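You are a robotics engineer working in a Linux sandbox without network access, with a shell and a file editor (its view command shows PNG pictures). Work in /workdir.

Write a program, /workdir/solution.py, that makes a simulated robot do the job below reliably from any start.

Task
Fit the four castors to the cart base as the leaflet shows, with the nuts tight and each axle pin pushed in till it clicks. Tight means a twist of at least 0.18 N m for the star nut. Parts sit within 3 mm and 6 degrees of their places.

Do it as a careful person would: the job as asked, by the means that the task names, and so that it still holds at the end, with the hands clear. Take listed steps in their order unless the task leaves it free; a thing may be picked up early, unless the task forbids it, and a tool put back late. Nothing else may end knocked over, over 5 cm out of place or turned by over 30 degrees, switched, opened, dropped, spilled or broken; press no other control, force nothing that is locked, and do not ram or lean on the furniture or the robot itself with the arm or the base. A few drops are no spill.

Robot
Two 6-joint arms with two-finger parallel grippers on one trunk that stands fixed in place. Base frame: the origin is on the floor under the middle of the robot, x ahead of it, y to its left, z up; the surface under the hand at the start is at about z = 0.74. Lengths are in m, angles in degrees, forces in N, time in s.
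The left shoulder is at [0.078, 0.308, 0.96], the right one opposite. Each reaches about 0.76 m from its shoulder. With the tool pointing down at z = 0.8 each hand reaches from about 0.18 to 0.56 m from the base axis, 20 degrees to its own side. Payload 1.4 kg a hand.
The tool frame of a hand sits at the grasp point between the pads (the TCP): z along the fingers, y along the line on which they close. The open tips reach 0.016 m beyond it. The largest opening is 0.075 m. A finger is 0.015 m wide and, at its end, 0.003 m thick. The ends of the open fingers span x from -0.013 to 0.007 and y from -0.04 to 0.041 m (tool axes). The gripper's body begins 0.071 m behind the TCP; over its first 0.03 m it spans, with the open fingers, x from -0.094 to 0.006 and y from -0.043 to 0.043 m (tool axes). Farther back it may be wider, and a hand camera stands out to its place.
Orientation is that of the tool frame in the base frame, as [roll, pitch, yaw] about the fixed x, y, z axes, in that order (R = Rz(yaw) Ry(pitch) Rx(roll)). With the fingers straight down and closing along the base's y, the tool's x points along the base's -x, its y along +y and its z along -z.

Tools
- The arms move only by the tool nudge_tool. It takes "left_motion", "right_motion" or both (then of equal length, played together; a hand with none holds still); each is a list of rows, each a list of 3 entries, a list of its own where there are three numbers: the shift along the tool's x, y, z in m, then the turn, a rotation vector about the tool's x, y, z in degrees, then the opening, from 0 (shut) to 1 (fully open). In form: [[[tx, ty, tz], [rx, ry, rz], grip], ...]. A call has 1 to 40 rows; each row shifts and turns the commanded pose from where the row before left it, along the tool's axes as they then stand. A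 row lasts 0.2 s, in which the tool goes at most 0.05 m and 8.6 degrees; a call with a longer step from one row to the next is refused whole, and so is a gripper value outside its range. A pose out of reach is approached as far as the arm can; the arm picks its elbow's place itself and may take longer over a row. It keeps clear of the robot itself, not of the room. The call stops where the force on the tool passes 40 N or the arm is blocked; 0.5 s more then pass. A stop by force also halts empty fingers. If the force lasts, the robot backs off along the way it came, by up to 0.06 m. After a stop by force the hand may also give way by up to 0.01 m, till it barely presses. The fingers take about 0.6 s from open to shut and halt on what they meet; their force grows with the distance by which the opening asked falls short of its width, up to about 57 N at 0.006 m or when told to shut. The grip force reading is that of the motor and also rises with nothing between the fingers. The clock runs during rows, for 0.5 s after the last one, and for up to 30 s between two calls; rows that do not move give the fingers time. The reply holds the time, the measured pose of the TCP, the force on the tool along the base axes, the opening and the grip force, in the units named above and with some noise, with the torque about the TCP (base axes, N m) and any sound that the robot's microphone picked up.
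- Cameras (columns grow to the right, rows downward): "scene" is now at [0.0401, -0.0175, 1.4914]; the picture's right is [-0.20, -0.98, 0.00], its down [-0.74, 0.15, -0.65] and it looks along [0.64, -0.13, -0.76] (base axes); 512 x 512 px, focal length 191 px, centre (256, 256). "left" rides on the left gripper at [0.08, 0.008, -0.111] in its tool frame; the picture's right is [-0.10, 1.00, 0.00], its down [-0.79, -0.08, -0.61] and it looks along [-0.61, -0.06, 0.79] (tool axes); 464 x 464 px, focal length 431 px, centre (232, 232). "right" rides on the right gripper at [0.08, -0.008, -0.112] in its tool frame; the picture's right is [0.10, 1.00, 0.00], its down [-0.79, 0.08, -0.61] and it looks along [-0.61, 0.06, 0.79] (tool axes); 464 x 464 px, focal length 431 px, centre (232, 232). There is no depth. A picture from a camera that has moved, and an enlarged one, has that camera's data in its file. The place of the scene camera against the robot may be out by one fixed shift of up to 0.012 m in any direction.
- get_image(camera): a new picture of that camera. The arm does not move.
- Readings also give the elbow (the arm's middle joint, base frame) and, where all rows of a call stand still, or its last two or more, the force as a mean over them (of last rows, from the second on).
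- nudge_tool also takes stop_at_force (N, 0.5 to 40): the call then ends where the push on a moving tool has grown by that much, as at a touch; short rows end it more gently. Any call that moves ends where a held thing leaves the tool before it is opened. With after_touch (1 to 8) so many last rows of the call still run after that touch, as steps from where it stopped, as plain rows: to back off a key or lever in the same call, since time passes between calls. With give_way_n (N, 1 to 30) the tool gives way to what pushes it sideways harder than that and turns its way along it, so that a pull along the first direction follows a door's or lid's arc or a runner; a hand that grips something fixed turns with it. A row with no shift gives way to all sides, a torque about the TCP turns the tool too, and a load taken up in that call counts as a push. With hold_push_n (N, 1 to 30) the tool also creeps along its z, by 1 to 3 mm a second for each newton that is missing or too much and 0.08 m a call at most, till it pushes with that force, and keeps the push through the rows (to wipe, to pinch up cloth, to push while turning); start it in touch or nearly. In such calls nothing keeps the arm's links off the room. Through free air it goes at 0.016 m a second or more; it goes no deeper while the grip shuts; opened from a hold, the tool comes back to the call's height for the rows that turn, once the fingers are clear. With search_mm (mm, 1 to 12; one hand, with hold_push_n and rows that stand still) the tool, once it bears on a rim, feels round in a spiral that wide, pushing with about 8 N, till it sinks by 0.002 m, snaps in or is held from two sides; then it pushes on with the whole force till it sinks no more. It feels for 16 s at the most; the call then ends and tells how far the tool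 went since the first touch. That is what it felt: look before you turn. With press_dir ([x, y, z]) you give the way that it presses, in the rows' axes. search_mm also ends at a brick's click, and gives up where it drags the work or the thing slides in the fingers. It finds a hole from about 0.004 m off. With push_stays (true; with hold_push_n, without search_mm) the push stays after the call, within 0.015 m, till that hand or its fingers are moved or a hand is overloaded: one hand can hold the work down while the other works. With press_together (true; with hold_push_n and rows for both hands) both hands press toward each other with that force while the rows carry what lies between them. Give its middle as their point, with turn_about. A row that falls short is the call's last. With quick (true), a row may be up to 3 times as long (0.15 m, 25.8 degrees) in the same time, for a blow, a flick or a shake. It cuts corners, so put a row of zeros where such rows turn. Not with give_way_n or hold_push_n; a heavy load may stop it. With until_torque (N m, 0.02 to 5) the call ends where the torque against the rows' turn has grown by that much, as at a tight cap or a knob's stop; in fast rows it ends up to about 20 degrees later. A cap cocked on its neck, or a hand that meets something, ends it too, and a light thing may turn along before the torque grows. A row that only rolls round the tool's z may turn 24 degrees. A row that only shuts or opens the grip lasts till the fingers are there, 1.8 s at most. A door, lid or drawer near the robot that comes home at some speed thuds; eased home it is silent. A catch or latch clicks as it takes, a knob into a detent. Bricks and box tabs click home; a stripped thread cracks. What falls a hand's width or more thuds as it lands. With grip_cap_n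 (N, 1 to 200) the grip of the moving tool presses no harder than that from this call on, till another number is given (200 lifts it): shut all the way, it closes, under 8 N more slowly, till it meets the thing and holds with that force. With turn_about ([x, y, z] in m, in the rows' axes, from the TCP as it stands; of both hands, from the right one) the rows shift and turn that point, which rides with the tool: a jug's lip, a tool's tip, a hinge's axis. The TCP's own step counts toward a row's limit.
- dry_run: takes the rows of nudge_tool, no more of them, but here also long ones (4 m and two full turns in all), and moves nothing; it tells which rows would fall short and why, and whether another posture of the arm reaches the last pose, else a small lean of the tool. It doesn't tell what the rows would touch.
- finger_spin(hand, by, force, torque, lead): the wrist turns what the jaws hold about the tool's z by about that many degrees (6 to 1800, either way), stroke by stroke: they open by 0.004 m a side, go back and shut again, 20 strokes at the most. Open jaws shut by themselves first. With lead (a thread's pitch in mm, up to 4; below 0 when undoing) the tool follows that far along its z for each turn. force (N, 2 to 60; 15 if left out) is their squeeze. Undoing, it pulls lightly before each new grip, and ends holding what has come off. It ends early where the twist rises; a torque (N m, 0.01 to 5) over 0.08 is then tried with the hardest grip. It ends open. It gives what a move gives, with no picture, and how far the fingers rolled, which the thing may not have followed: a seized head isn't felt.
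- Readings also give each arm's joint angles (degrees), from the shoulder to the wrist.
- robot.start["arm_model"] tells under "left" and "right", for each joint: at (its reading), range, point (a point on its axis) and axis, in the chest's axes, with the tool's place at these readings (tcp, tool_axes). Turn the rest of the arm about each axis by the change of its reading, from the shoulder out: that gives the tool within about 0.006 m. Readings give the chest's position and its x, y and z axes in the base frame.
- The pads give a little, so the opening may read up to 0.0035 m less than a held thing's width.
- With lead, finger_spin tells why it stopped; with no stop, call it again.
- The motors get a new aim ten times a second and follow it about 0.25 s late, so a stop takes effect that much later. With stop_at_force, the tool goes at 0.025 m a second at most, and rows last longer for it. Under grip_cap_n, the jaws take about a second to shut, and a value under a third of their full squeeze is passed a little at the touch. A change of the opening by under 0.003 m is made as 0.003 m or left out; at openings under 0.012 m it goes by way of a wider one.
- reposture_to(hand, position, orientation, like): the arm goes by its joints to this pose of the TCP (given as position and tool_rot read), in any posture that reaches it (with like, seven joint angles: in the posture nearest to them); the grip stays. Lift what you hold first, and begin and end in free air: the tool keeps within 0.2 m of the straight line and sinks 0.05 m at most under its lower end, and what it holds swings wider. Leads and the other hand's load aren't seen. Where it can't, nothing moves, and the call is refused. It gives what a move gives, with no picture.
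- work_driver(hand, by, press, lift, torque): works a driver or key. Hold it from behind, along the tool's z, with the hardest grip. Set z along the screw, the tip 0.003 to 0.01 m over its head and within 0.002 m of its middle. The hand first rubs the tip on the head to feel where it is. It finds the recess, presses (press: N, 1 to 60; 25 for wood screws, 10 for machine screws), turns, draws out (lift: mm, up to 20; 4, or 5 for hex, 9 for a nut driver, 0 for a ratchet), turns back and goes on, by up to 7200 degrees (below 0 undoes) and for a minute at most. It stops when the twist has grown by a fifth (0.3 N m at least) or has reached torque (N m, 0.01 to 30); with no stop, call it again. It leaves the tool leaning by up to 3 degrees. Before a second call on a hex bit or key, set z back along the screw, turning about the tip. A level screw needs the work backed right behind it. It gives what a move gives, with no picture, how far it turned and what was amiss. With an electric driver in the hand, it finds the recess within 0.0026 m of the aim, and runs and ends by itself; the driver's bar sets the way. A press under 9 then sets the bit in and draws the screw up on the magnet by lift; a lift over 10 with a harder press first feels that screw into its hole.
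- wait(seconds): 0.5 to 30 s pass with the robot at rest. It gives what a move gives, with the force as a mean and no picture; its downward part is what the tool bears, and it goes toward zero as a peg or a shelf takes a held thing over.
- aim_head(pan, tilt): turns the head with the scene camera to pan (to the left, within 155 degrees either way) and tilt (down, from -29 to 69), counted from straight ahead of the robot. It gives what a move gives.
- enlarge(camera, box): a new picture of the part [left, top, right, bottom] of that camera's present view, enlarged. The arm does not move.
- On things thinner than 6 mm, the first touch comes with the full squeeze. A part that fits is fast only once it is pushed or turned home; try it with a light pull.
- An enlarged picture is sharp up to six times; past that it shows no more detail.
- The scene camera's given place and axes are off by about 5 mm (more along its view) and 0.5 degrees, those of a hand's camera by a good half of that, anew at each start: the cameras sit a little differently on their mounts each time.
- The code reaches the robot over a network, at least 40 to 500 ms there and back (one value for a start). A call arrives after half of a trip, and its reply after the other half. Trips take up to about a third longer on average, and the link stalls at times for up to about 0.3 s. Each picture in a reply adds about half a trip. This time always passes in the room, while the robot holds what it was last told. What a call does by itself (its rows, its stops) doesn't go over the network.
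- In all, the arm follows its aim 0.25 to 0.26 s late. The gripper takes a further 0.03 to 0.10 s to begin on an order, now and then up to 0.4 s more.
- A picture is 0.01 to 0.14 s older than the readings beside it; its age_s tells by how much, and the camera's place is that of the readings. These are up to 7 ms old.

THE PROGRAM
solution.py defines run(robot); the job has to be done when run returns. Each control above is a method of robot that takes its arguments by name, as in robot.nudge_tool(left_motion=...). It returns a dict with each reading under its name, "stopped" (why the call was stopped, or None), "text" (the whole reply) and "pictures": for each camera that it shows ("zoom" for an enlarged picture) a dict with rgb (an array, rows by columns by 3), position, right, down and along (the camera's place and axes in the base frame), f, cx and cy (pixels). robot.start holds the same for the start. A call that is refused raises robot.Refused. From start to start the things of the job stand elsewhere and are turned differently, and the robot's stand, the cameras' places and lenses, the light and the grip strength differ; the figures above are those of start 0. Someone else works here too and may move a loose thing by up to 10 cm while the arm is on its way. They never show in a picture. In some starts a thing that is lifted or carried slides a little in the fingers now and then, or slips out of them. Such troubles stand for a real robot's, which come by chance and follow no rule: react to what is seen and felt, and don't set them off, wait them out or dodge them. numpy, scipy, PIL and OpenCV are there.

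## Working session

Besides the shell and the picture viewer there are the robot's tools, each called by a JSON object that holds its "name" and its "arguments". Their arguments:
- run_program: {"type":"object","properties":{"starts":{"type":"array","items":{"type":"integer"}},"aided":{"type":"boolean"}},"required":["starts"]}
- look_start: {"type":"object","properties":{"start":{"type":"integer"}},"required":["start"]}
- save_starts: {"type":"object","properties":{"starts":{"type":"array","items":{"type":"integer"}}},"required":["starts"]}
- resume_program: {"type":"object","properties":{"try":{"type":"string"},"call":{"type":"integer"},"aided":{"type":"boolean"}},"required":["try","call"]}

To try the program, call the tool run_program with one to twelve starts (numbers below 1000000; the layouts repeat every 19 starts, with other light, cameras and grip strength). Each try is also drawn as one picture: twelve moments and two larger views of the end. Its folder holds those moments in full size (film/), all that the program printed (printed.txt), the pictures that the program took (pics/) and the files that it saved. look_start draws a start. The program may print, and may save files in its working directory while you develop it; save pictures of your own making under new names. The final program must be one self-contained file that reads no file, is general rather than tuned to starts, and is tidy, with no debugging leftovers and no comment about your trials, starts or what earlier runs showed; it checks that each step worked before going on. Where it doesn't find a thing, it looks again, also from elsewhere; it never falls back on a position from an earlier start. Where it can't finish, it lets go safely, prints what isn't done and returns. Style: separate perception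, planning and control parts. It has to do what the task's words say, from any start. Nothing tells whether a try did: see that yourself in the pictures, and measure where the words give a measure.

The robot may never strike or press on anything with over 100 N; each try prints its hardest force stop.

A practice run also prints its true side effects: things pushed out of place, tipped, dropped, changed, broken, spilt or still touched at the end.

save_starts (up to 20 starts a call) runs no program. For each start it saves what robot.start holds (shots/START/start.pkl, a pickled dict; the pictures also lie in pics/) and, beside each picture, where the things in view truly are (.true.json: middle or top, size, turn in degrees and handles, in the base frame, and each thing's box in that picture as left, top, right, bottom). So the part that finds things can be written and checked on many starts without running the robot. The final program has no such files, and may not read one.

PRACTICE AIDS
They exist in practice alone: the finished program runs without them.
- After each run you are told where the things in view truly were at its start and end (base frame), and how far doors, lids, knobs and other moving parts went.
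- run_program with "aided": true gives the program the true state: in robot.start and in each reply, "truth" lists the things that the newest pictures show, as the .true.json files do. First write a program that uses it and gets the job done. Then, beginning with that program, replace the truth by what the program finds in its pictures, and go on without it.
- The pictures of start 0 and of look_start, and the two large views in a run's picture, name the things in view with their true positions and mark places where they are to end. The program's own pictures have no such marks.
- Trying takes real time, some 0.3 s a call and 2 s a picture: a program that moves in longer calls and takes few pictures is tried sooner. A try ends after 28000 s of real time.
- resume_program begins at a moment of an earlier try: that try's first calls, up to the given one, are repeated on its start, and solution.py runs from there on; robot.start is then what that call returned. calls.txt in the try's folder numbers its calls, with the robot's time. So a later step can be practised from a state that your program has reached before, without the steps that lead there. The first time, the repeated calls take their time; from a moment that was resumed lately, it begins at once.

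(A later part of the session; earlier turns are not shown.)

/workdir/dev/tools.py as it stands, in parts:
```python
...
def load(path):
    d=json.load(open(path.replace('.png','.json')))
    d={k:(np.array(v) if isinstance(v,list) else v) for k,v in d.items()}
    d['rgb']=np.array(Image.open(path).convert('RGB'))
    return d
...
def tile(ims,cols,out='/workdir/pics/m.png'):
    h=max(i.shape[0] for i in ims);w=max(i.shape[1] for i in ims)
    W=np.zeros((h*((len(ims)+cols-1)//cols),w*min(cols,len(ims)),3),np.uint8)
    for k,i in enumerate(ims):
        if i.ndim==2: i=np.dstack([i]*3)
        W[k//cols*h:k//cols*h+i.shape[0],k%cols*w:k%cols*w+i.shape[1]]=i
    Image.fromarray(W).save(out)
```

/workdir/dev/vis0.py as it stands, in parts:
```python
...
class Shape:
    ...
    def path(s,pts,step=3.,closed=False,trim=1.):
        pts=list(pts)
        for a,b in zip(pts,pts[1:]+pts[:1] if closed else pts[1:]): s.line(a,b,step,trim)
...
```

View /workdir/pics/fr0.png

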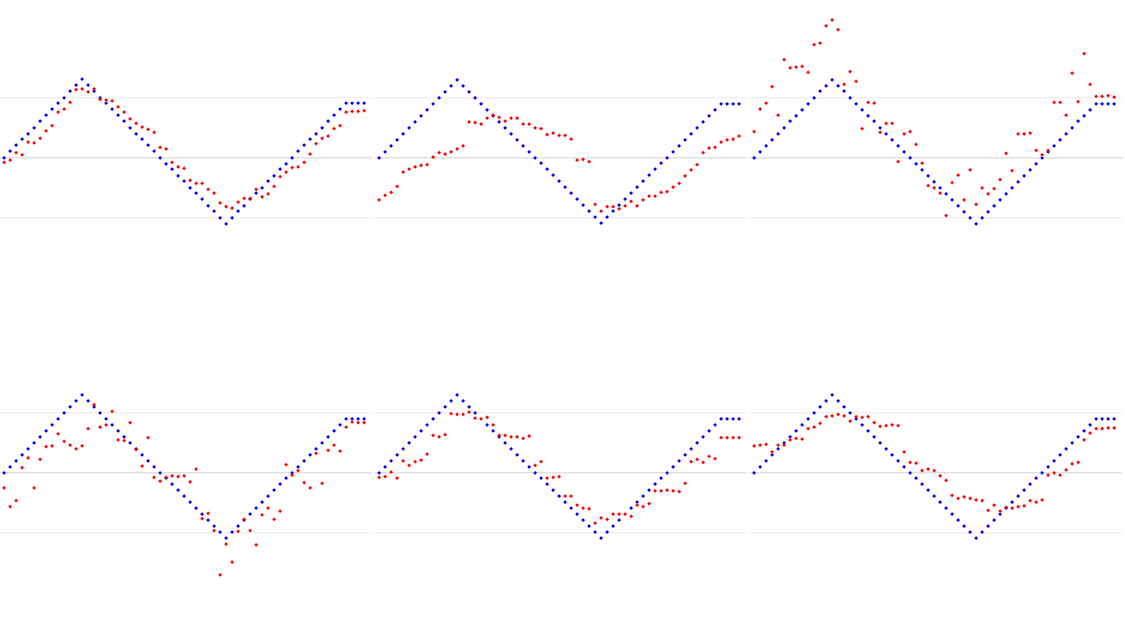

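```bash
cd /workdir; ls; ls dev runs; wc -l dev/*.py
```

```text
dev
mont.py
pics
runs
shots
solution.py
start0
dev:
arm0.py
errmodel.py
exp1.py
exp2.py
exp3.py
exp4.py
fit3.py
fitgeo.py
kin.py
tools.py
vis0.py

runs:
002_start0
003_start0
004_start0
005_start0
006_start0
006_start11
006_start15
006_start19
007_start0
007_start15
   39 dev/arm0.py
   39 dev/errmodel.py
   24 dev/exp1.py
   24 dev/exp2.py
   22 dev/exp3.py
   40 dev/exp4.py
   32 dev/fit3.py
   51 dev/fitgeo.py
   55 dev/kin.py
   40 dev/tools.py
  146 dev/vis0.py
  512 total
```

```bash
cd /workdir; cat dev/kin.py dev/arm0.py dev/tools.py
```

```text
import numpy as np
from scipy.spatial.transform import Rotation as Rot
np.set_printoptions(precision=4,suppress=True,linewidth=170)
def rot(axis,deg):
    return Rot.from_euler(axis,deg,degrees=True).as_matrix()
def TT(R=None,p=None):
    T=np.eye(4)
    if R is not None: T[:3,:3]=R
    if p is not None: T[:3,3]=p
    return T
def inv(T):
    return TT(T[:3,:3].T,-T[:3,:3].T@T[:3,3])
def expm(v):
    a=np.linalg.norm(v)
    if a<1e-12: return np.eye(3)
    x,y,z=v/a
    K=np.array([[0,-z,y],[z,0,-x],[-y,x,0]])
    return np.eye(3)+np.sin(a)*K+(1-np.cos(a))*K@K
def logm(R):
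    return Rot.from_matrix(R).as_rotvec()
DOWN=np.diag([-1.,1,-1])
def tool(yaw=0,tilt=0,az=None):
    """yaw: turn of the down-pointing tool about the vertical; tilt: lean of the fingers toward azimuth az"""
    if az is None: az=yaw
    return rot('z',az)@rot('y',-tilt)@rot('z',yaw-az)@DOWN
IDX=[0,1,3,4,5,6]
class Chain:
    def __init__(s,m,chest):
        s.P=np.array(m['point'])[IDX]+chest
        s.A=np.array(m['axis'])[IDX]; s.A/=np.linalg.norm(s.A,axis=1)[:,None]
        s.q0=np.radians(np.array(m['at'])[IDX])
        s.lim=np.radians(np.array(m['range'])[IDX])
        s.T0=TT(Rot.from_matrix(np.array(m['tool_axes']).T).as_matrix(),np.array(m['tcp'])+chest)
    def fk(s,q,jac=False):
        R=np.eye(3);t=np.zeros(3);P=[];A=[]
        for i in range(6):
            P.append(R@s.P[i]+t);A.append(R@s.A[i])
            Ri=expm(s.A[i]*(q[i]-s.q0[i]))
            t=t+R@(s.P[i]-Ri@s.P[i]);R=R@Ri
        T=TT(R,t)@s.T0
        if not jac: return T
        P=np.array(P);A=np.array(A)
        return T,np.r_[np.cross(A,T[:3,3]-P).T,A.T]
    def ik(s,T,q=None,clip=True):
        q=(s.q0 if q is None else q).copy()
        w=np.array([1,1,1,.2,.2,.2])
        for it in range(60):
            F,J=s.fk(q,True)
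            e=np.r_[T[:3,3]-F[:3,3],logm(T[:3,:3]@F[:3,:3].T)]*w
            if np.abs(e).max()<2e-5: return q,0.
            J=J*w[:,None]
            d=np.linalg.solve(J.T@J+1e-5*np.eye(6),J.T@e)
            q=q+d*min(1,0.4/np.abs(d).max())
            if clip: q=np.clip(q,s.lim[:,0],s.lim[:,1])
        return q,np.abs(e).max()
import pickle
class Arm:
    def __init__(s,robot,h):
        s.robot,s.h=robot,h
        s.r=robot.start
        s.cmd=s.meas(); s.g=1.
        s.log=[]
    def meas(s):
        return TT(Rot.from_euler('xyz',s.r[s.h+'_tool_rot'],degrees=True).as_matrix(),s.r[s.h+'_position'])
    def rows(s,T,g,step=0.03,ang=6):
        p0,R0,p1,R1=s.cmd[:3,3],s.cmd[:3,:3],T[:3,3],T[:3,:3]
        rv=logm(R0.T@R1)
        n=int(max(1,np.ceil(np.linalg.norm(p1-p0)/step),np.ceil(np.degrees(np.linalg.norm(rv))/ang)))
        out=[];R=R0
        for i in range(n):
            out.append([(R.T@(p1-p0)/n).tolist(),np.degrees(rv/n).tolist(),g])
            R=R@expm(rv/n)
        return out
    def err(s):
        M=s.meas()
        return np.r_[(M[:3,3]-s.cmd[:3,3])*1000,np.degrees(logm(M[:3,:3]@s.cmd[:3,:3].T))].round(1)
    def go(s,p,R=None,g=None,step=0.03,say=True,**kw):
        if g is not None: s.g=g
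        T=TT(s.cmd[:3,:3] if R is None else R,p)
        s.r=s.robot.nudge_tool(**{s.h+'_motion':s.rows(T,s.g,step)},**kw)
        s.cmd=T
        e=s.err()
        if say: print(s.h,'go',T[:3,3],'err',e,s.r['stopped'],'F',s.r[s.h+'_ft_force'],'q',s.r[s.h+'_joint angles'],'gap',s.r[s.h+'_finger_gap'])
        if np.abs(e[:3]).max()>15 or s.r['stopped']:
            print(s.r['text']); s.cmd=s.meas()
        return s.r
    def shot(s,tag):
        r=s.robot.get_image(camera=s.h)
        s.log.append((tag,r))
        return r
    def zoom(s,tag,box):
        r=s.robot.enlarge(camera=s.h,box=box)
        s.log.append((tag,r))
        return r
import sys,json,pickle,cv2
sys.path.insert(0,'/workdir/dev')
from kin import *
from PIL import Image
def load(path):
    d=json.load(open(path.replace('.png','.json')))
    d={k:(np.array(v) if isinstance(v,list) else v) for k,v in d.items()}
    d['rgb']=np.array(Image.open(path).convert('RGB'))
    return d
def camT(p):
    R=np.array([p['right'],p['down'],p['along']]).T
    return TT(Rot.from_matrix(R).as_matrix(),p['position'])
def proj(p,X,T=None):
    T=camT(p) if T is None else T
    Y=(np.asarray(X)-T[:3,3])@T[:3,:3]
    return np.stack([p['f']*Y[...,0]/Y[...,2]+p['cx'],p['f']*Y[...,1]/Y[...,2]+p['cy']],-1)
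def back(p,uv,z,T=None):
    T=camT(p) if T is None else T
    uv=np.asarray(uv,float)
    d=np.stack([(uv[...,0]-p['cx'])/p['f'],(uv[...,1]-p['cy'])/p['f'],np.ones(uv.shape[:-1])],-1)@T[:3,:3].T
    return T[:3,3]+d*((z-T[2,3])/d[...,2])[...,None]
def crop(path,box,sc,grid=10,gain=1):
    im=np.array(Image.open(path).convert('RGB')) if isinstance(path,str) else path
    l,t,r,b=box
    im=cv2.resize(im[t:b,l:r],None,fx=sc,fy=sc,interpolation=cv2.INTER_CUBIC)
    im=np.clip(im*float(gain),0,255).astype(np.uint8)
    for x in range((l//grid+1)*grid,r,grid):
        cv2.line(im,(int((x-l)*sc),0),(int((x-l)*sc),6),(255,255,0),1)
        if x%(2*grid)==0: cv2.putText(im,str(x),(int((x-l)*sc)-10,18),0,.35,(255,255,0))
    for y in range((t//grid+1)*grid,b,grid):
        cv2.line(im,(0,int((y-t)*sc)),(6,int((y-t)*sc)),(255,255,0),1)
        if y%(2*grid)==0: cv2.putText(im,str(y),(8,int((y-t)*sc)+4),0,.35,(255,255,0))
    return im
def tile(ims,cols,out='/workdir/pics/m.png'):
    h=max(i.shape[0] for i in ims);w=max(i.shape[1] for i in ims)
    W=np.zeros((h*((len(ims)+cols-1)//cols),w*min(cols,len(ims)),3),np.uint8)
    for k,i in enumerate(ims):
        if i.ndim==2: i=np.dstack([i]*3)
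        W[k//cols*h:k//cols*h+i.shape[0],k%cols*w:k%cols*w+i.shape[1]]=i
    Image.fromarray(W).save(out)
```

```bash
cd /workdir; cat dev/vis0.py; cat dev/exp4.py
```

```text
import cv2
MM=1e-3
class Shape:
    """Edges to look for and convex solids that hide them; built in mm, kept in m."""
    def __init__(s):
        s.P=np.zeros((0,3));s.D=np.zeros((0,3));s.solids=[];s.rods=[]
    def line(s,a,b,step=3.,trim=1.):
        a,b=np.array(a,float),np.array(b,float);L=np.linalg.norm(b-a)
        n=max(1,int(round((L-2*trim)/step)))
        t=(trim+(np.arange(n)+.5)/n*(L-2*trim))/L
        s.P=np.r_[s.P,(a+t[:,None]*(b-a))*MM];s.D=np.r_[s.D,np.tile((b-a)/L,(n,1))]
    def path(s,pts,step=3.,closed=False,trim=1.):
        pts=list(pts)
        for a,b in zip(pts,pts[1:]+pts[:1] if closed else pts[1:]): s.line(a,b,step,trim)
    def circle(s,c,r,axis=2,n=14):
        e=np.eye(3);u,v=e[(axis+1)%3],e[(axis+2)%3];t=np.arange(n)*2*np.pi/n
        s.P=np.r_[s.P,(np.array(c)+r*(np.outer(np.cos(t),u)+np.outer(np.sin(t),v)))*MM]
        s.D=np.r_[s.D,np.outer(-np.sin(t),u)+np.outer(np.cos(t),v)]
    def rod(s,a,b,r,step=2.):
        s.rods.append((np.array(a)*MM,np.array(b)*MM,r*MM,max(2,int(np.linalg.norm(np.subtract(a,b))/step))))
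    def solid(s,pts):
        from scipy.spatial import ConvexHull
        eq=np.unique(ConvexHull(np.array(pts,float)*MM).equations.round(7),axis=0)
        s.solids.append(eq)
    def edges(s,eye):
        P,D=[s.P],[s.D]
        for a,b,r,n in s.rods:
            d=(b-a)/np.linalg.norm(b-a);v=eye-a;v=v-d*(v@d);L=np.linalg.norm(v);v/=L;w=np.cross(d,v)
            for sg in(1,-1):
                o=r*(v*r/L+sg*w*np.sqrt(max(0,1-(r/L)**2)))
                P.append(a+o+np.outer((np.arange(n)+.5)/n,b-a));D.append(np.tile(d,(n,1)))
        return np.concatenate(P),np.concatenate(D)
def boxpts(x,y,z): return [(a,b,c) for a in x for b in y for c in z]
def rectpts(x,y,z): return [(x[0],y[0],z),(x[1],y[0],z),(x[1],y[1],z),(x[0],y[1],z)]
def hidden(eq,eye,P,grow=-2e-4):
    a=eq[:,:3]@eye+eq[:,3]-grow;b=P@eq[:,:3].T+eq[:,3]-grow
    with np.errstate(divide='ignore',invalid='ignore'):
        t=a/(a-b)
    lo=np.where(a>0,np.where(b>=0,2,t),0).max(1)
    hi=np.where((a<=0)&(b>0),t,1).min(1)
    return lo<hi
def apply(T,P): return P@T[:3,:3].T+T[:3,3]
def pad_shape():
    s=Shape();s.path(rectpts((-51.8,51.8),(-24.8,24.8),7.8),4,True,2)
    for x in(-30,30): s.circle((x,0,8),4)
    s.solid(boxpts((-52,52),(-25,25),(0,7.8)));return s
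def fork_shape():
    s=Shape();s.path(rectpts((-52,52),(-18,18),3.9),3,True)
    for x in(-35,25): s.circle((x,0,4),3.8)
    s.solid(boxpts((-52,52),(-18,18),(0,4)))
    prof=[(2,4),(2,7),(15.3,42),(18.5,44),(31.5,44),(34.7,42),(48,7),(48,4)]
    for sg in(1,-1):
        for y in(11,14):
            s.path([(x,sg*y,z) for x,z in prof[1:-1]],3,trim=.5)
        s.solid([(x,sg*y,z) for x,z in prof for y in(11,14)])
    s.circle((25,14,35),3.5,1);s.circle((25,-11,35),3.5,1)
    return s
def base_shape(H=24,hs=25,hp=12,sx=80,sy=70,py=130,lx=101.6,ly=151.6):
    s=Shape();s.path(rectpts((-lx,lx),(-ly,ly),H-.4),5,True,3)
    s.solid(boxpts((-lx,lx),(-ly,ly),(0,H-.4)))
    for a in(1,-1):
        for b in(1,-1):
            s.rod((a*sx,b*sy,H+1),(a*sx,b*sy,H+hs-2),3)
            s.rod((a*sx,b*py,H+1),(a*sx,b*py,H+hp-2),3)
    return s
def features(rgb):
    L=np.log(cv2.GaussianBlur(rgb.astype(np.float32),(0,0),.7)+12)
    r,g,b=L[...,0],L[...,1],L[...,2]
    return np.dstack([(r+g+b)/3,2.5*(r-g),1.5*(b-(r+g)/2)])
def pix(p,Y):
    return np.stack([p['f']*Y[...,0]/Y[...,2]+p['cx'],p['f']*Y[...,1]/Y[...,2]+p['cy']],-1)
def visible(items,Tc,p,mask=None):
    out=[]
    for sh,T in items:
        P,D=sh.edges(apply(inv(T),Tc[:3,3]));out.append((apply(T,P),D@T[:3,:3].T))
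    P=np.concatenate([o[0] for o in out]);D=np.concatenate([o[1] for o in out])
    Y=apply(inv(Tc),P);ok=Y[:,2]>.03;uv=pix(p,Y);n=p['rgb'].shape[0]
    ok&=(uv>3).all(1)&(uv<n-3).all(1)
    if mask is not None: ok[ok]&=~mask[uv[ok,1].astype(int),uv[ok,0].astype(int)]
    for sh,T in items:
        Ti=inv(T)
        for eq in sh.solids: ok[ok]&=~hidden(eq,apply(Ti,Tc[:3,3]),apply(Ti,P[ok]))
    return P[ok],D[ok]
def normals(p,Tc,P,D):
    Ti=inv(Tc);uv=pix(p,apply(Ti,P));t=pix(p,apply(Ti,P+1e-4*D))-uv
    t/=np.linalg.norm(t,axis=1)[:,None]+1e-12
    return uv,np.c_[-t[:,1],t[:,0]]
def profile(F,uv,n,R):
    s=np.arange(-R-1,R+1.1,.5);t=np.c_[n[:,1],-n[:,0]];acc=0
    for k in(-1.5,0,1.5):
        q=(uv[:,None]+s[None,:,None]*n[:,None]+k*t[:,None]-.5).astype(np.float32)
        acc=acc+cv2.remap(F,q[...,0],q[...,1],cv2.INTER_LINEAR,borderMode=cv2.BORDER_REPLICATE)/3
    return s[1:-1],np.linalg.norm(acc[:,2:]-acc[:,:-2],axis=2)
def match(F,uv,n,R):
    s,g=profile(F,uv,n,R)
    peak=(g[:,1:-1]>=g[:,:-2])&(g[:,1:-1]>g[:,2:])
    sc=np.where(peak,g[:,1:-1]/(g[:,1:-1]+.06)*np.exp(-.5*(s[1:-1]/R)**2),0)
    k=sc.argmax(1)+1;i=np.arange(len(k));a,b,c=g[i,k-1],g[i,k],g[i,k+1]
    return s[k]+.25*(a-c)/np.minimum(a-2*b+c,-1e-9)*(sc.max(1)>0),np.clip((b-.012)/(b+.04),0,1)*(sc.max(1)>0)
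def refine(items,Tc,p,F,mask,Rs=(12,8,6,4,3,3,2,2,2)):
    for R in Rs:
        P,D=visible(items,Tc,p,mask);uv,n=normals(p,Tc,P,D)
        d,w=match(F,uv,n,R)
        Y=apply(inv(Tc),P);f=p['f']
        g=np.c_[n*f/Y[:,2:],-f*(n*Y[:,:2]).sum(1)/Y[:,2]**2]
        J=-np.c_[g,np.cross(Y,g)];x=np.zeros(6)
        for it in range(4):
            ww=w/(1+((d-J@x)/(R*.3))**2)**2
            Hs=J.T@(J*ww[:,None])+np.diag([1/.02**2]*3+[1/.1**2]*3)
            x=np.linalg.solve(Hs,J.T@(ww*d))
        Tc=Tc@TT(expm(x[3:]),x[:3])
    e=d-J@x
    return Tc,float((w*np.exp(-.5*(e/.7)**2)).mean()),np.linalg.inv(Hs),(P,D,e,w)
def coarse(items,Tc,p,F,mask,span=48,top=4):
    gx=cv2.Sobel(F,-1,1,0)/8;gy=cv2.Sobel(F,-1,0,1)/8;maps=[]
    for k in range(8):
        c,s_=np.cos(k*np.pi/8),np.sin(k*np.pi/8)
        g=np.linalg.norm(gx*c+gy*s_,axis=2)-np.linalg.norm(gy*c-gx*s_,axis=2)
        g=np.clip(g,0,None);g=g/(g+.04)
        if mask is not None: g[mask]=.1
        maps.append(cv2.copyMakeBorder(cv2.GaussianBlur(cv2.dilate(g.astype(np.float32),np.ones((5,5))),(0,0),1.5),span,span,span,span,cv2.BORDER_CONSTANT,value=.15))
    out=[]
    for roll in(-3,-1.5,0,1.5,3):
      for dz in(-.008,0,.008):
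        T=Tc@TT(rot('z',roll),[0,0,dz]);P,D=visible(items,T,p,mask);uv,n=normals(p,T,P,D)
        k=np.round(np.arctan2(n[:,1],n[:,0])/(np.pi/8)).astype(int)%8;acc=0
        for (u,v),kk in zip(uv.astype(int),k): acc=acc+maps[kk][v:v+2*span+1:2,u:u+2*span+1:2]
        acc=acc/len(k);j,i=np.unravel_index(acc.argmax(),acc.shape)
        du,dv=2*i-span,2*j-span
        out.append((acc.max(),T@TT(expm(np.array([dv,-du,0])/p['f']*.8),np.zeros(3)),T,du,dv,uv,P))
    out.sort(key=lambda o:-o[0]);res=[]
    for o in out[:top]:
        T,du,dv,uv,P=o[2:]
        for it in range(3):
            Y=apply(inv(T),P);e=(uv+[du,dv]-pix(p,Y)).ravel();f=p['f']
            J=[]
            for n in((1,0),(0,1)):
                n=np.tile(n,(len(Y),1));g=np.c_[n*f/Y[:,2:],-f*(n*Y[:,:2]).sum(1)/Y[:,2]**2];J.append(-np.c_[g,np.cross(Y,g)])
            J=np.stack(J,1).reshape(-1,6)
            x=np.linalg.solve(J.T@J/len(Y)/9+np.diag([1/.01**2]*3+[1/.06**2]*3),J.T@e/len(Y)/9);T=T@TT(expm(x[3:]),x[:3])
        res.append(T)
    return res
def draw(items,Tc,p,mask,sc=1):
    im=cv2.resize(p['rgb'],None,fx=sc,fy=sc,interpolation=cv2.INTER_CUBIC);P,D=visible(items,Tc,p,mask)
    for u,v in pix(p,apply(inv(Tc),P))*sc: im[int(v),int(u)]=(255,0,255);im[int(v)-1,int(u)]=(255,0,255)
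    return im
def run(robot):
    L,R=Arm(robot,'left'),Arm(robot,'right')
    R.go([0.25,-0.45,0.93],tool(0),say=False)
    C=Chain(robot.start['arm_model']['left'],np.array([0,0,.96]))
    log=[]
    L.go([0.42,0.2,0.88],tool(0),say=False)
    L.go([0.48,0.08,0.85],tool(-90),say=False)
    q0,_=C.ik(L.cmd,np.radians(np.array(L.r['left_joint angles'])[IDX]))
    def seq(qs,tag):
        rows=[]
        for q in qs:
            T=C.fk(q);D=inv(L.cmd)@T;rows.append([D[:3,3].tolist(),np.degrees(logm(D[:3,:3])).tolist(),1]);L.cmd=T
        L.r=robot.nudge_tool(left_motion=rows);log.append((tag,qs[-1].copy(),L.r))
    q=q0.copy()
    for d in [1]*14+[-1]*24+[1]*20:
        q=q+np.radians(.1*d);seq([q],'ramp')
    for i in range(3):
        L.r=robot.wait(seconds=3);log.append(('wait',q.copy(),L.r))
    rng=np.random.default_rng(0)
    for i in range(30):
        q=q0+np.radians(rng.uniform(-1.5,1.5,6));seq([q],'jump')
    for i in range(12):
        q=q0+np.radians(rng.uniform(-2,2,6));seq([q],'pre')
        amp=np.radians([.6,.9,.9,.9,.9,.9])
        k=(1,2)[i%2]
        seq([q+amp*a*(-1)**n for n,a in enumerate(np.linspace(1.2,0,12)) for _ in range(k)],'dither%d'%k)
    L.go([0.47,0.02,0.83],tool(-30,10),say=False)
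    for g in(1,.75,.5,.3,.15,0):
        L.go(L.cmd[:3,3],g=g,say=False);L.go(L.cmd[:3,3],g=g,say=False);log.append(('gap',g,L.r));L.shot('gap')
    sc=robot.start['pictures']['scene'];P=np.array([.40,.06,1.0]);v=P-sc['position'];v/=np.linalg.norm(v)
    L.go([0.40,0.12,0.95],tool(-30,20),g=.5,say=False)
    for ax in (1,0):
        z=np.cross(v,[0,0,1.]);z/=np.linalg.norm(z)
        if ax==1: y=v;x=np.cross(y,z)
        else: x=v;y=np.cross(z,x)
        Rm=np.c_[x,y,z]
        L.go(P+[0,.05,0],Rm,g=.5,step=.02);p=L.meas()[:3,3]-Rm[:,2]*.04
        Y=np.array([sc['right'],sc['down'],sc['along']])@(p-sc['position']);u,w=256+sc['f']*Y[:2]/Y[2]
        r=robot.enlarge(camera='scene',box=[int(u-42),int(w-42),int(u+42),int(w+42)]);log.append(('side',L.r,r))
    pickle.dump((robot.start,log,L.log),open('log.pkl','wb'))
```

View /workdir/start0/pics/000_scene.png

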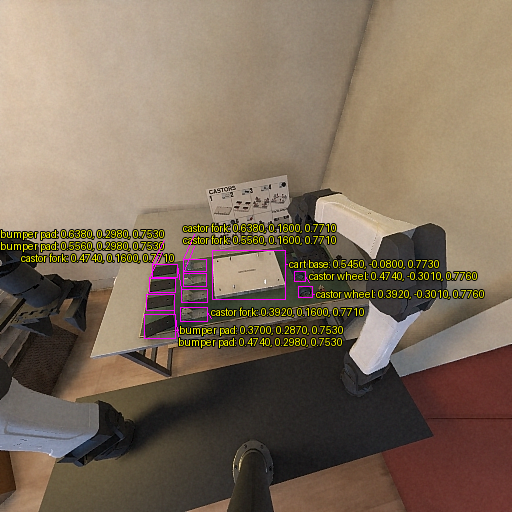

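```bash
cd /workdir; cat > /tmp/a.py <<'E'
import sys;sys.path.insert(0,'/workdir/dev')
from tools import *
st,log,LL=pickle.load(open('runs/007_start0/log.pkl','rb'))
ims=[r['pictures']['left']['rgb'] for t,r in LL]
print([ (l[1],l[2]['left_finger_gap']) for l in log if l[0]=='gap'])
s=[l[2]['pictures']['zoom']['rgb'] for l in log if l[0]=='side']
print(s[0].shape)
tile([ims[0],ims[2],ims[5]]+[cv2.resize(i,(464,464)) for i in s],3)
E
python3 /tmp/a.py; python3 -c "
import json
d=json.load(open('/workdir/shots/0/pics/000_scene.true.json')) if 0 else None
"; ls shots/0 shots/0/pics
```

```text
[(1, 0.0749), (0.75, 0.056), (0.5, 0.0381), (0.3, 0.023), (0.15, 0.0109), (0, 0.0)]
(512, 512, 3)
shots/0:
pics
start.pkl

shots/0/pics:
000_left.json
000_left.png
000_left.true.json
000_right.json
000_right.png
000_right.true.json
000_scene.json
000_scene.png
000_scene.true.json
```

View /workdir/pics/m.png

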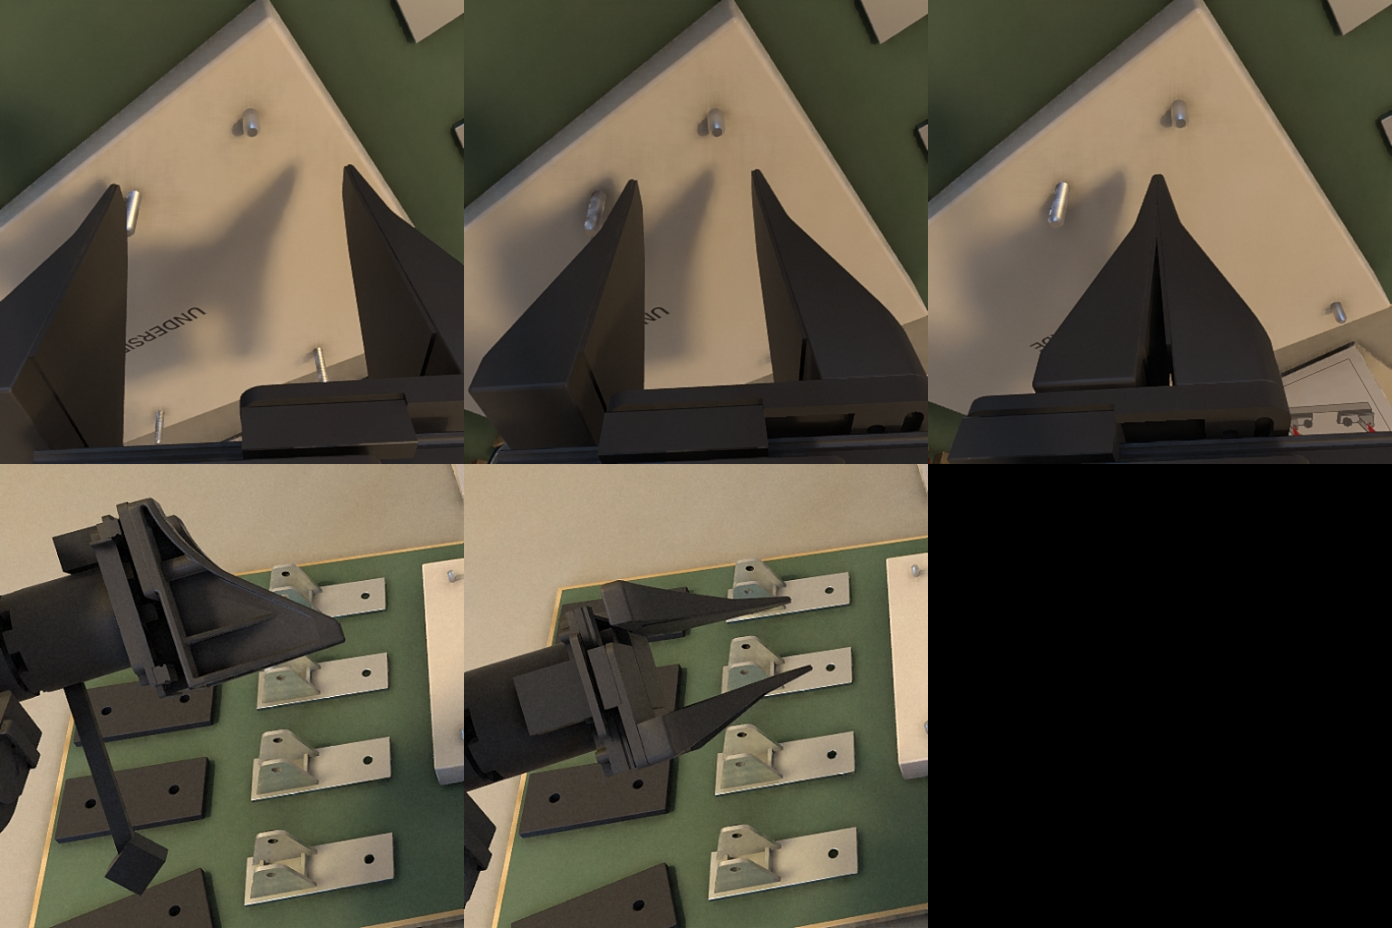

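```bash
cd /workdir; cat /tmp/fr.py; python3 - <<'E'
import sys;sys.path.insert(0,'/workdir/dev')
from tools import *
for k in (0,5):
    st=pickle.load(open(f'shots/{k}/start.pkl','rb'))
    for h in('left','right'):
        print(h,json.dumps(st['arm_model'][h]))
print(st.keys()); print({k:v for k,v in st['pictures']['left'].items() if k!='rgb'})
E
python3 -c "import matplotlib; print(matplotlib.__version__)"
```

```text
import sys; sys.path.insert(0,'/workdir/dev')
from tools import *
def qmeas(C,r,h):
    q=np.radians(np.array(r[h+'_joint angles'])[IDX]);T=TT(Rot.from_euler('xyz',r[h+'_tool_rot'],degrees=True).as_matrix(),r[h+'_position'])
    F,J=C.fk(q,True);e=np.r_[T[:3,3]-F[:3,3],logm(T[:3,:3]@F[:3,:3].T)];w=np.array([1/1e-4]*3+[1/6e-4]*3)
    A=np.r_[J*w[:,None],np.eye(6)/6e-4];return q+np.linalg.lstsq(A,np.r_[e*w,np.zeros(6)],rcond=None)[0]
if __name__=='__main__':
  np.set_printoptions(precision=2)
  for st in (0,15):
    start,log,_=pickle.load(open(f'runs/007_start{st}/log.pkl','rb'))
    C=Chain(start['arm_model']['left'],np.array([0,0,.96]))
    L=[(t,np.degrees(q),np.degrees(qmeas(C,r,'left')),r) for t,q,r in log if t not in('gap','side')]
    H=420;im=np.full((H*2,1500,3),255,np.uint8)
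    for j in range(6):
        ox,oy=(j%3)*500,(j//3)*H+H//2
        cv2.line(im,(ox,oy),(ox+495,oy),(200,200,200))
        for k in(-1,1): cv2.line(im,(ox,oy+k*80),(ox+495,oy+k*80),(230,230,230))
        for i,(t,qc,qm,r) in enumerate(L[:61]):
            cv2.circle(im,(ox+8*i+5,int(oy-80*(qc[j]-L[0][1][j]))),2,(0,0,255),-1);cv2.circle(im,(ox+8*i+5,int(oy-80*(qm[j]-L[0][1][j]))),2,(255,0,0),-1)
    Image.fromarray(im).resize((1125,630)).save(f'pics/fr{st}.png')
    E=np.array([(qm-qc) for t,qc,qm,r in L]);Q=np.array([qm for t,qc,qm,r in L]);tags=[l[0] for l in L]
    J=[i for i,t in enumerate(tags) if t in('jump','pre')]
    for j in range(6):
        dq=Q[J,j]-Q[np.array(J)-1,j];up=E[J,j][dq>.15];dn=E[J,j][dq<-.15]
        print(st,'J',j+1,'up %.2f+-%.2f down %.2f+-%.2f'%(up.mean(),up.std(),dn.mean(),dn.std()),'stuck',np.sort(E[J,j][np.abs(dq)<.08]))
    for k in('dither1','dither2'):
        D=E[[i for i,t in enumerate(tags) if t==k]];print(k,D.mean(0),D.std(0))
left {"at": [-23.46, 5.98, 0.0, 93.91, 80.07, 90.72, -23.34], "range": [[-148.0, 173.0], [-88.0, 118.0], [0.0, 0.0], [2.0, 175.0], [-88.0, 88.0], [2.0, 178.0], [-118.0, 118.0]], "point": [[0.06, 0.3, -0.0409], [0.0784, 0.3079, 0.0], [0.0784, 0.3079, 0.0], [0.1036, 0.3189, 0.2626], [0.3345, 0.4191, 0.2796], [0.3707, 0.4348, 0.2056], [0.3343, 0.4195, 0.1703]], "axis": [[0.0, 0.0, -1.0], [-0.3981, 0.9173, 0.0], [0.0, 0.0, 0.0], [-0.3981, 0.9173, 0.0], [-0.3981, 0.9173, 0.0], [0.9173, 0.3981, 0.0006], [0.0045, -0.0118, 0.9999]], "slides": [false, false, false, false, false, false, false], "tcp": [0.2898, 0.421, 0.0395], "tool_axes": [[-1.0, -0.0022, 0.0044], [-0.0021, 0.9999, 0.0118], [-0.0045, 0.0118, -0.9999]]}
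right {"at": [8.88, 14.89, 0.0, 89.19, 75.76, 89.55, 8.86], "range": [[-148.0, 173.0], [-88.0, 118.0], [0.0, 0.0], [2.0, 175.0], [-88.0, 88.0], [2.0, 178.0], [-118.0, 118.0]], "point": [[0.06, -0.3, -0.0409], [0.0798, -0.2969, 0.0], [0.0798, -0.2969, 0.0], [0.1468, -0.2864, 0.2551], [0.396, -0.2475, 0.2537], [0.4352, -0.2414, 0.1799], [0.3963, -0.2472, 0.1445]], "axis": [[0.0, 0.0, 1.0], [-0.1543, 0.988, 0.0], [0.0, 0.0, 0.0], [-0.1543, 0.988, 0.0], [-0.1543, 0.988, 0.0], [-0.988, -0.1543, -0.0028], [0.0015, 0.0082, -1.0]], "slides": [false, false, false, false, false, false, false], "tcp": [0.3525, -0.2461, 0.0134], "tool_axes": [[-1.0, -0.0003, -0.0015], [-0.0003, 1.0, 0.0082], [0.0015, 0.0082, -1.0]]}
left {"at": [44.02, 16.6, 0.0, 86.84, 76.36, 90.3, 43.79], "range": [[-148.0, 173.0], [-88.0, 118.0], [0.0, 0.0], [2.0, 175.0], [-88.0, 88.0], [2.0, 178.0], [-118.0, 118.0]], "point": [[0.06, 0.3, -0.0409], [0.0744, 0.2861, 0.0], [0.0744, 0.2861, 0.0], [0.1286, 0.2337, 0.253], [0.31, 0.0584, 0.2544], [0.3386, 0.0308, 0.1806], [0.3104, 0.0583, 0.1451]], "axis": [[0.0, 0.0, -1.0], [0.6949, 0.7191, 0.0], [0.0, 0.0, 0.0], [0.6949, 0.7191, 0.0], [0.6949, 0.7191, 0.0], [0.7191, -0.6949, 0.0036], [-0.0062, -0.0012, 1.0]], "slides": [false, false, false, false, false, false, false], "tcp": [0.2672, 0.0586, 0.0139], "tool_axes": [[-1.0, 0.0041, -0.0062], [0.0041, 1.0, 0.0012], [0.0062, 0.0012, -1.0]]}
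right {"at": [-38.49, 4.23, 0.0, 102.51, 72.92, 90.54, -38.27], "range": [[-148.0, 173.0], [-88.0, 118.0], [0.0, 0.0], [2.0, 175.0], [-88.0, 88.0], [2.0, 178.0], [-118.0, 118.0]], "point": [[0.06, -0.3, -0.0409], [0.0757, -0.3124, 0.0], [0.0757, -0.3124, 0.0], [0.0909, -0.3245, 0.2633], [0.2881, -0.4813, 0.2502], [0.3193, -0.5062, 0.1764], [0.2883, -0.482, 0.1409]], "axis": [[0.0, 0.0, 1.0], [0.6224, 0.7827, 0.0], [0.0, 0.0, 0.0], [0.6224, 0.7827, 0.0], [0.6224, 0.7827, 0.0], [-0.7827, 0.6224, -0.006], [-0.0011, -0.011, -0.9999]], "slides": [false, false, false, false, false, false, false], "tcp": [0.2442, -0.4833, 0.0099], "tool_axes": [[-1.0, 0.0039, 0.0011], [0.0039, 0.9999, -0.011], [-0.0011, -0.011, -0.9999]]}
dict_keys(['stopped', 'text', 'time', 'left_position', 'left_tool_rot', 'left_ft_force', 'left_wrist_torque', 'left_finger_gap', 'left_grip_force', 'left_joint angles', 'left_elbow', 'right_position', 'right_tool_rot', 'right_ft_force', 'right_wrist_torque', 'right_finger_gap', 'right_grip_force', 'right_joint angles', 'right_elbow', 'chest position', 'chest axes', 'head pan, tilt', 'pictures', 'arm_model'])
{'position': array([0.1875, 0.0666, 1.0834]), 'right': array([0.101 , 0.9949, 0.0024]), 'down': array([ 0.7824, -0.0809,  0.6176]), 'along': array([ 0.6145, -0.0604, -0.7866]), 'f': 430.9, 'cx': 232.0, 'cy': 232.0, 'age_s': 0.034}Traceback (most recent call last):
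  File "<string>", line 1, in <module>
    import matplotlib; print(matplotlib.__version__)
    ^^^^^^^^^^^^^^^^^
ModuleNotFoundError: No module named 'matplotlib'
```

```bash
cd /workdir; python3 /tmp/fr.py; python3 - <<'E'
import sys;sys.path.insert(0,'/workdir/dev')
from tools import *
st,log,LL=pickle.load(open('runs/007_start0/log.pkl','rb'))
print(log[3][2]['text']); print(log[3][2].keys())
print([round(l[2]['time'],2) for l in log[:8]])
print(LL[0][1]['text'], LL[0][1].keys())
E
```

```text
0 J 1 up -0.19+-0.12 down 0.24+-0.12 stuck [-0.25  0.    0.23]
0 J 2 up -0.62+-0.52 down 0.51+-0.34 stuck [-1.31 -1.04 -0.07 -0.04]
0 J 3 up 0.45+-0.57 down 0.61+-0.77 stuck [0.14 0.66]
0 J 4 up -0.45+-0.31 down -0.20+-0.39 stuck [-0.8]
0 J 5 up -0.28+-0.12 down 0.29+-0.13 stuck [-0.29 -0.26 -0.17  0.03  0.06  0.06  0.08  0.09  0.15  0.17]
0 J 6 up -0.23+-0.17 down 0.37+-0.21 stuck [-0.02  0.14  0.19  0.3 ]
dither1 [ 0.05 -0.12  0.94 -0.53  0.01  0.09] [0.05 0.13 0.62 0.38 0.06 0.11]
dither2 [ 0.02 -0.28  0.84 -0.34  0.06  0.07] [0.06 0.26 0.39 0.28 0.08 0.13]
15 J 1 up -0.15+-0.10 down 0.21+-0.10 stuck [0.01]
15 J 2 up -0.44+-0.47 down 0.85+-0.43 stuck [-0.83 -0.62 -0.49 -0.41  0.02  0.07  0.13  0.65  1.11]
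15 J 3 up -0.13+-0.75 down 0.24+-0.75 stuck [-0.08]
15 J 4 up -0.11+-0.46 down 0.03+-0.38 stuck [0.46]
15 J 5 up -0.33+-0.13 down 0.25+-0.12 stuck [-0.36 -0.05 -0.04 -0.04  0.03  0.04  0.07  0.28]
15 J 6 up -0.16+-0.17 down 0.38+-0.17 stuck [0.47]
dither1 [ 0.02  0.02  0.36 -0.1  -0.04  0.05] [0.07 0.24 0.21 0.3  0.09 0.1 ]
dither2 [0.03 0.03 0.21 0.03 0.02 0.14] [0.08 0.15 0.3  0.2  0.03 0.11]
time: 12.3
left_position: [0.4745, 0.0819, 0.848]
left_tool_rot: [-179.1, -0.6, 90.3]
left_ft_force: [-2.6, 1.9, -1.1]
left_wrist_torque: [-0.06, 0.02, 0.03]
left_finger_gap: 0.0749
left_grip_force: 0.0
left_joint angles: [32.3, 57.6, 0.0, 49.2, 74.3, 90.0, -57.4]
left_elbow: [0.2651, 0.1699, 1.101]
right_position: [0.25, -0.4493, 0.9316]
right_tool_rot: [-179.5, 0.0, 179.7]
right_ft_force: [0.3, 0.0, -0.2]
right_wrist_torque: [-0.02, 0.01, -0.01]
right_finger_gap: 0.0749
right_grip_force: 0.0
right_joint angles: [-32.3, 2.1, 0.0, 113.6, 64.1, 90.4, -32.0]
right_elbow: [0.085, -0.316, 1.2239]
left joints allow a turn about the tool's z of: [60.0, -180.0]
chest position: [-0.0001, -0.0, 0.9598]
chest axes: [[1.0, 0.0, 0.0], [0.0, 1.0, 0.0], [0.0, 0.0, 1.0]]
head pan, tilt: [-11.5, 49.2]
dict_keys(['stopped', 'text', 'time', 'left_position', 'left_tool_rot', 'left_ft_force', 'left_wrist_torque', 'left_finger_gap', 'left_grip_force', 'left_joint angles', 'left_elbow', 'right_position', 'right_tool_rot', 'right_ft_force', 'right_wrist_torque', 'right_finger_gap', 'right_grip_force', 'right_joint angles', 'right_elbow', "left joints allow a turn about the tool's z of", 'chest position', 'chest axes', 'head pan, tilt', 'pictures'])
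[9.6, 10.5, 11.4, 12.3, 13.4, 14.3, 15.3, 16.2]
taken dict_keys(['stopped', 'text', 'taken', 'pictures'])
```

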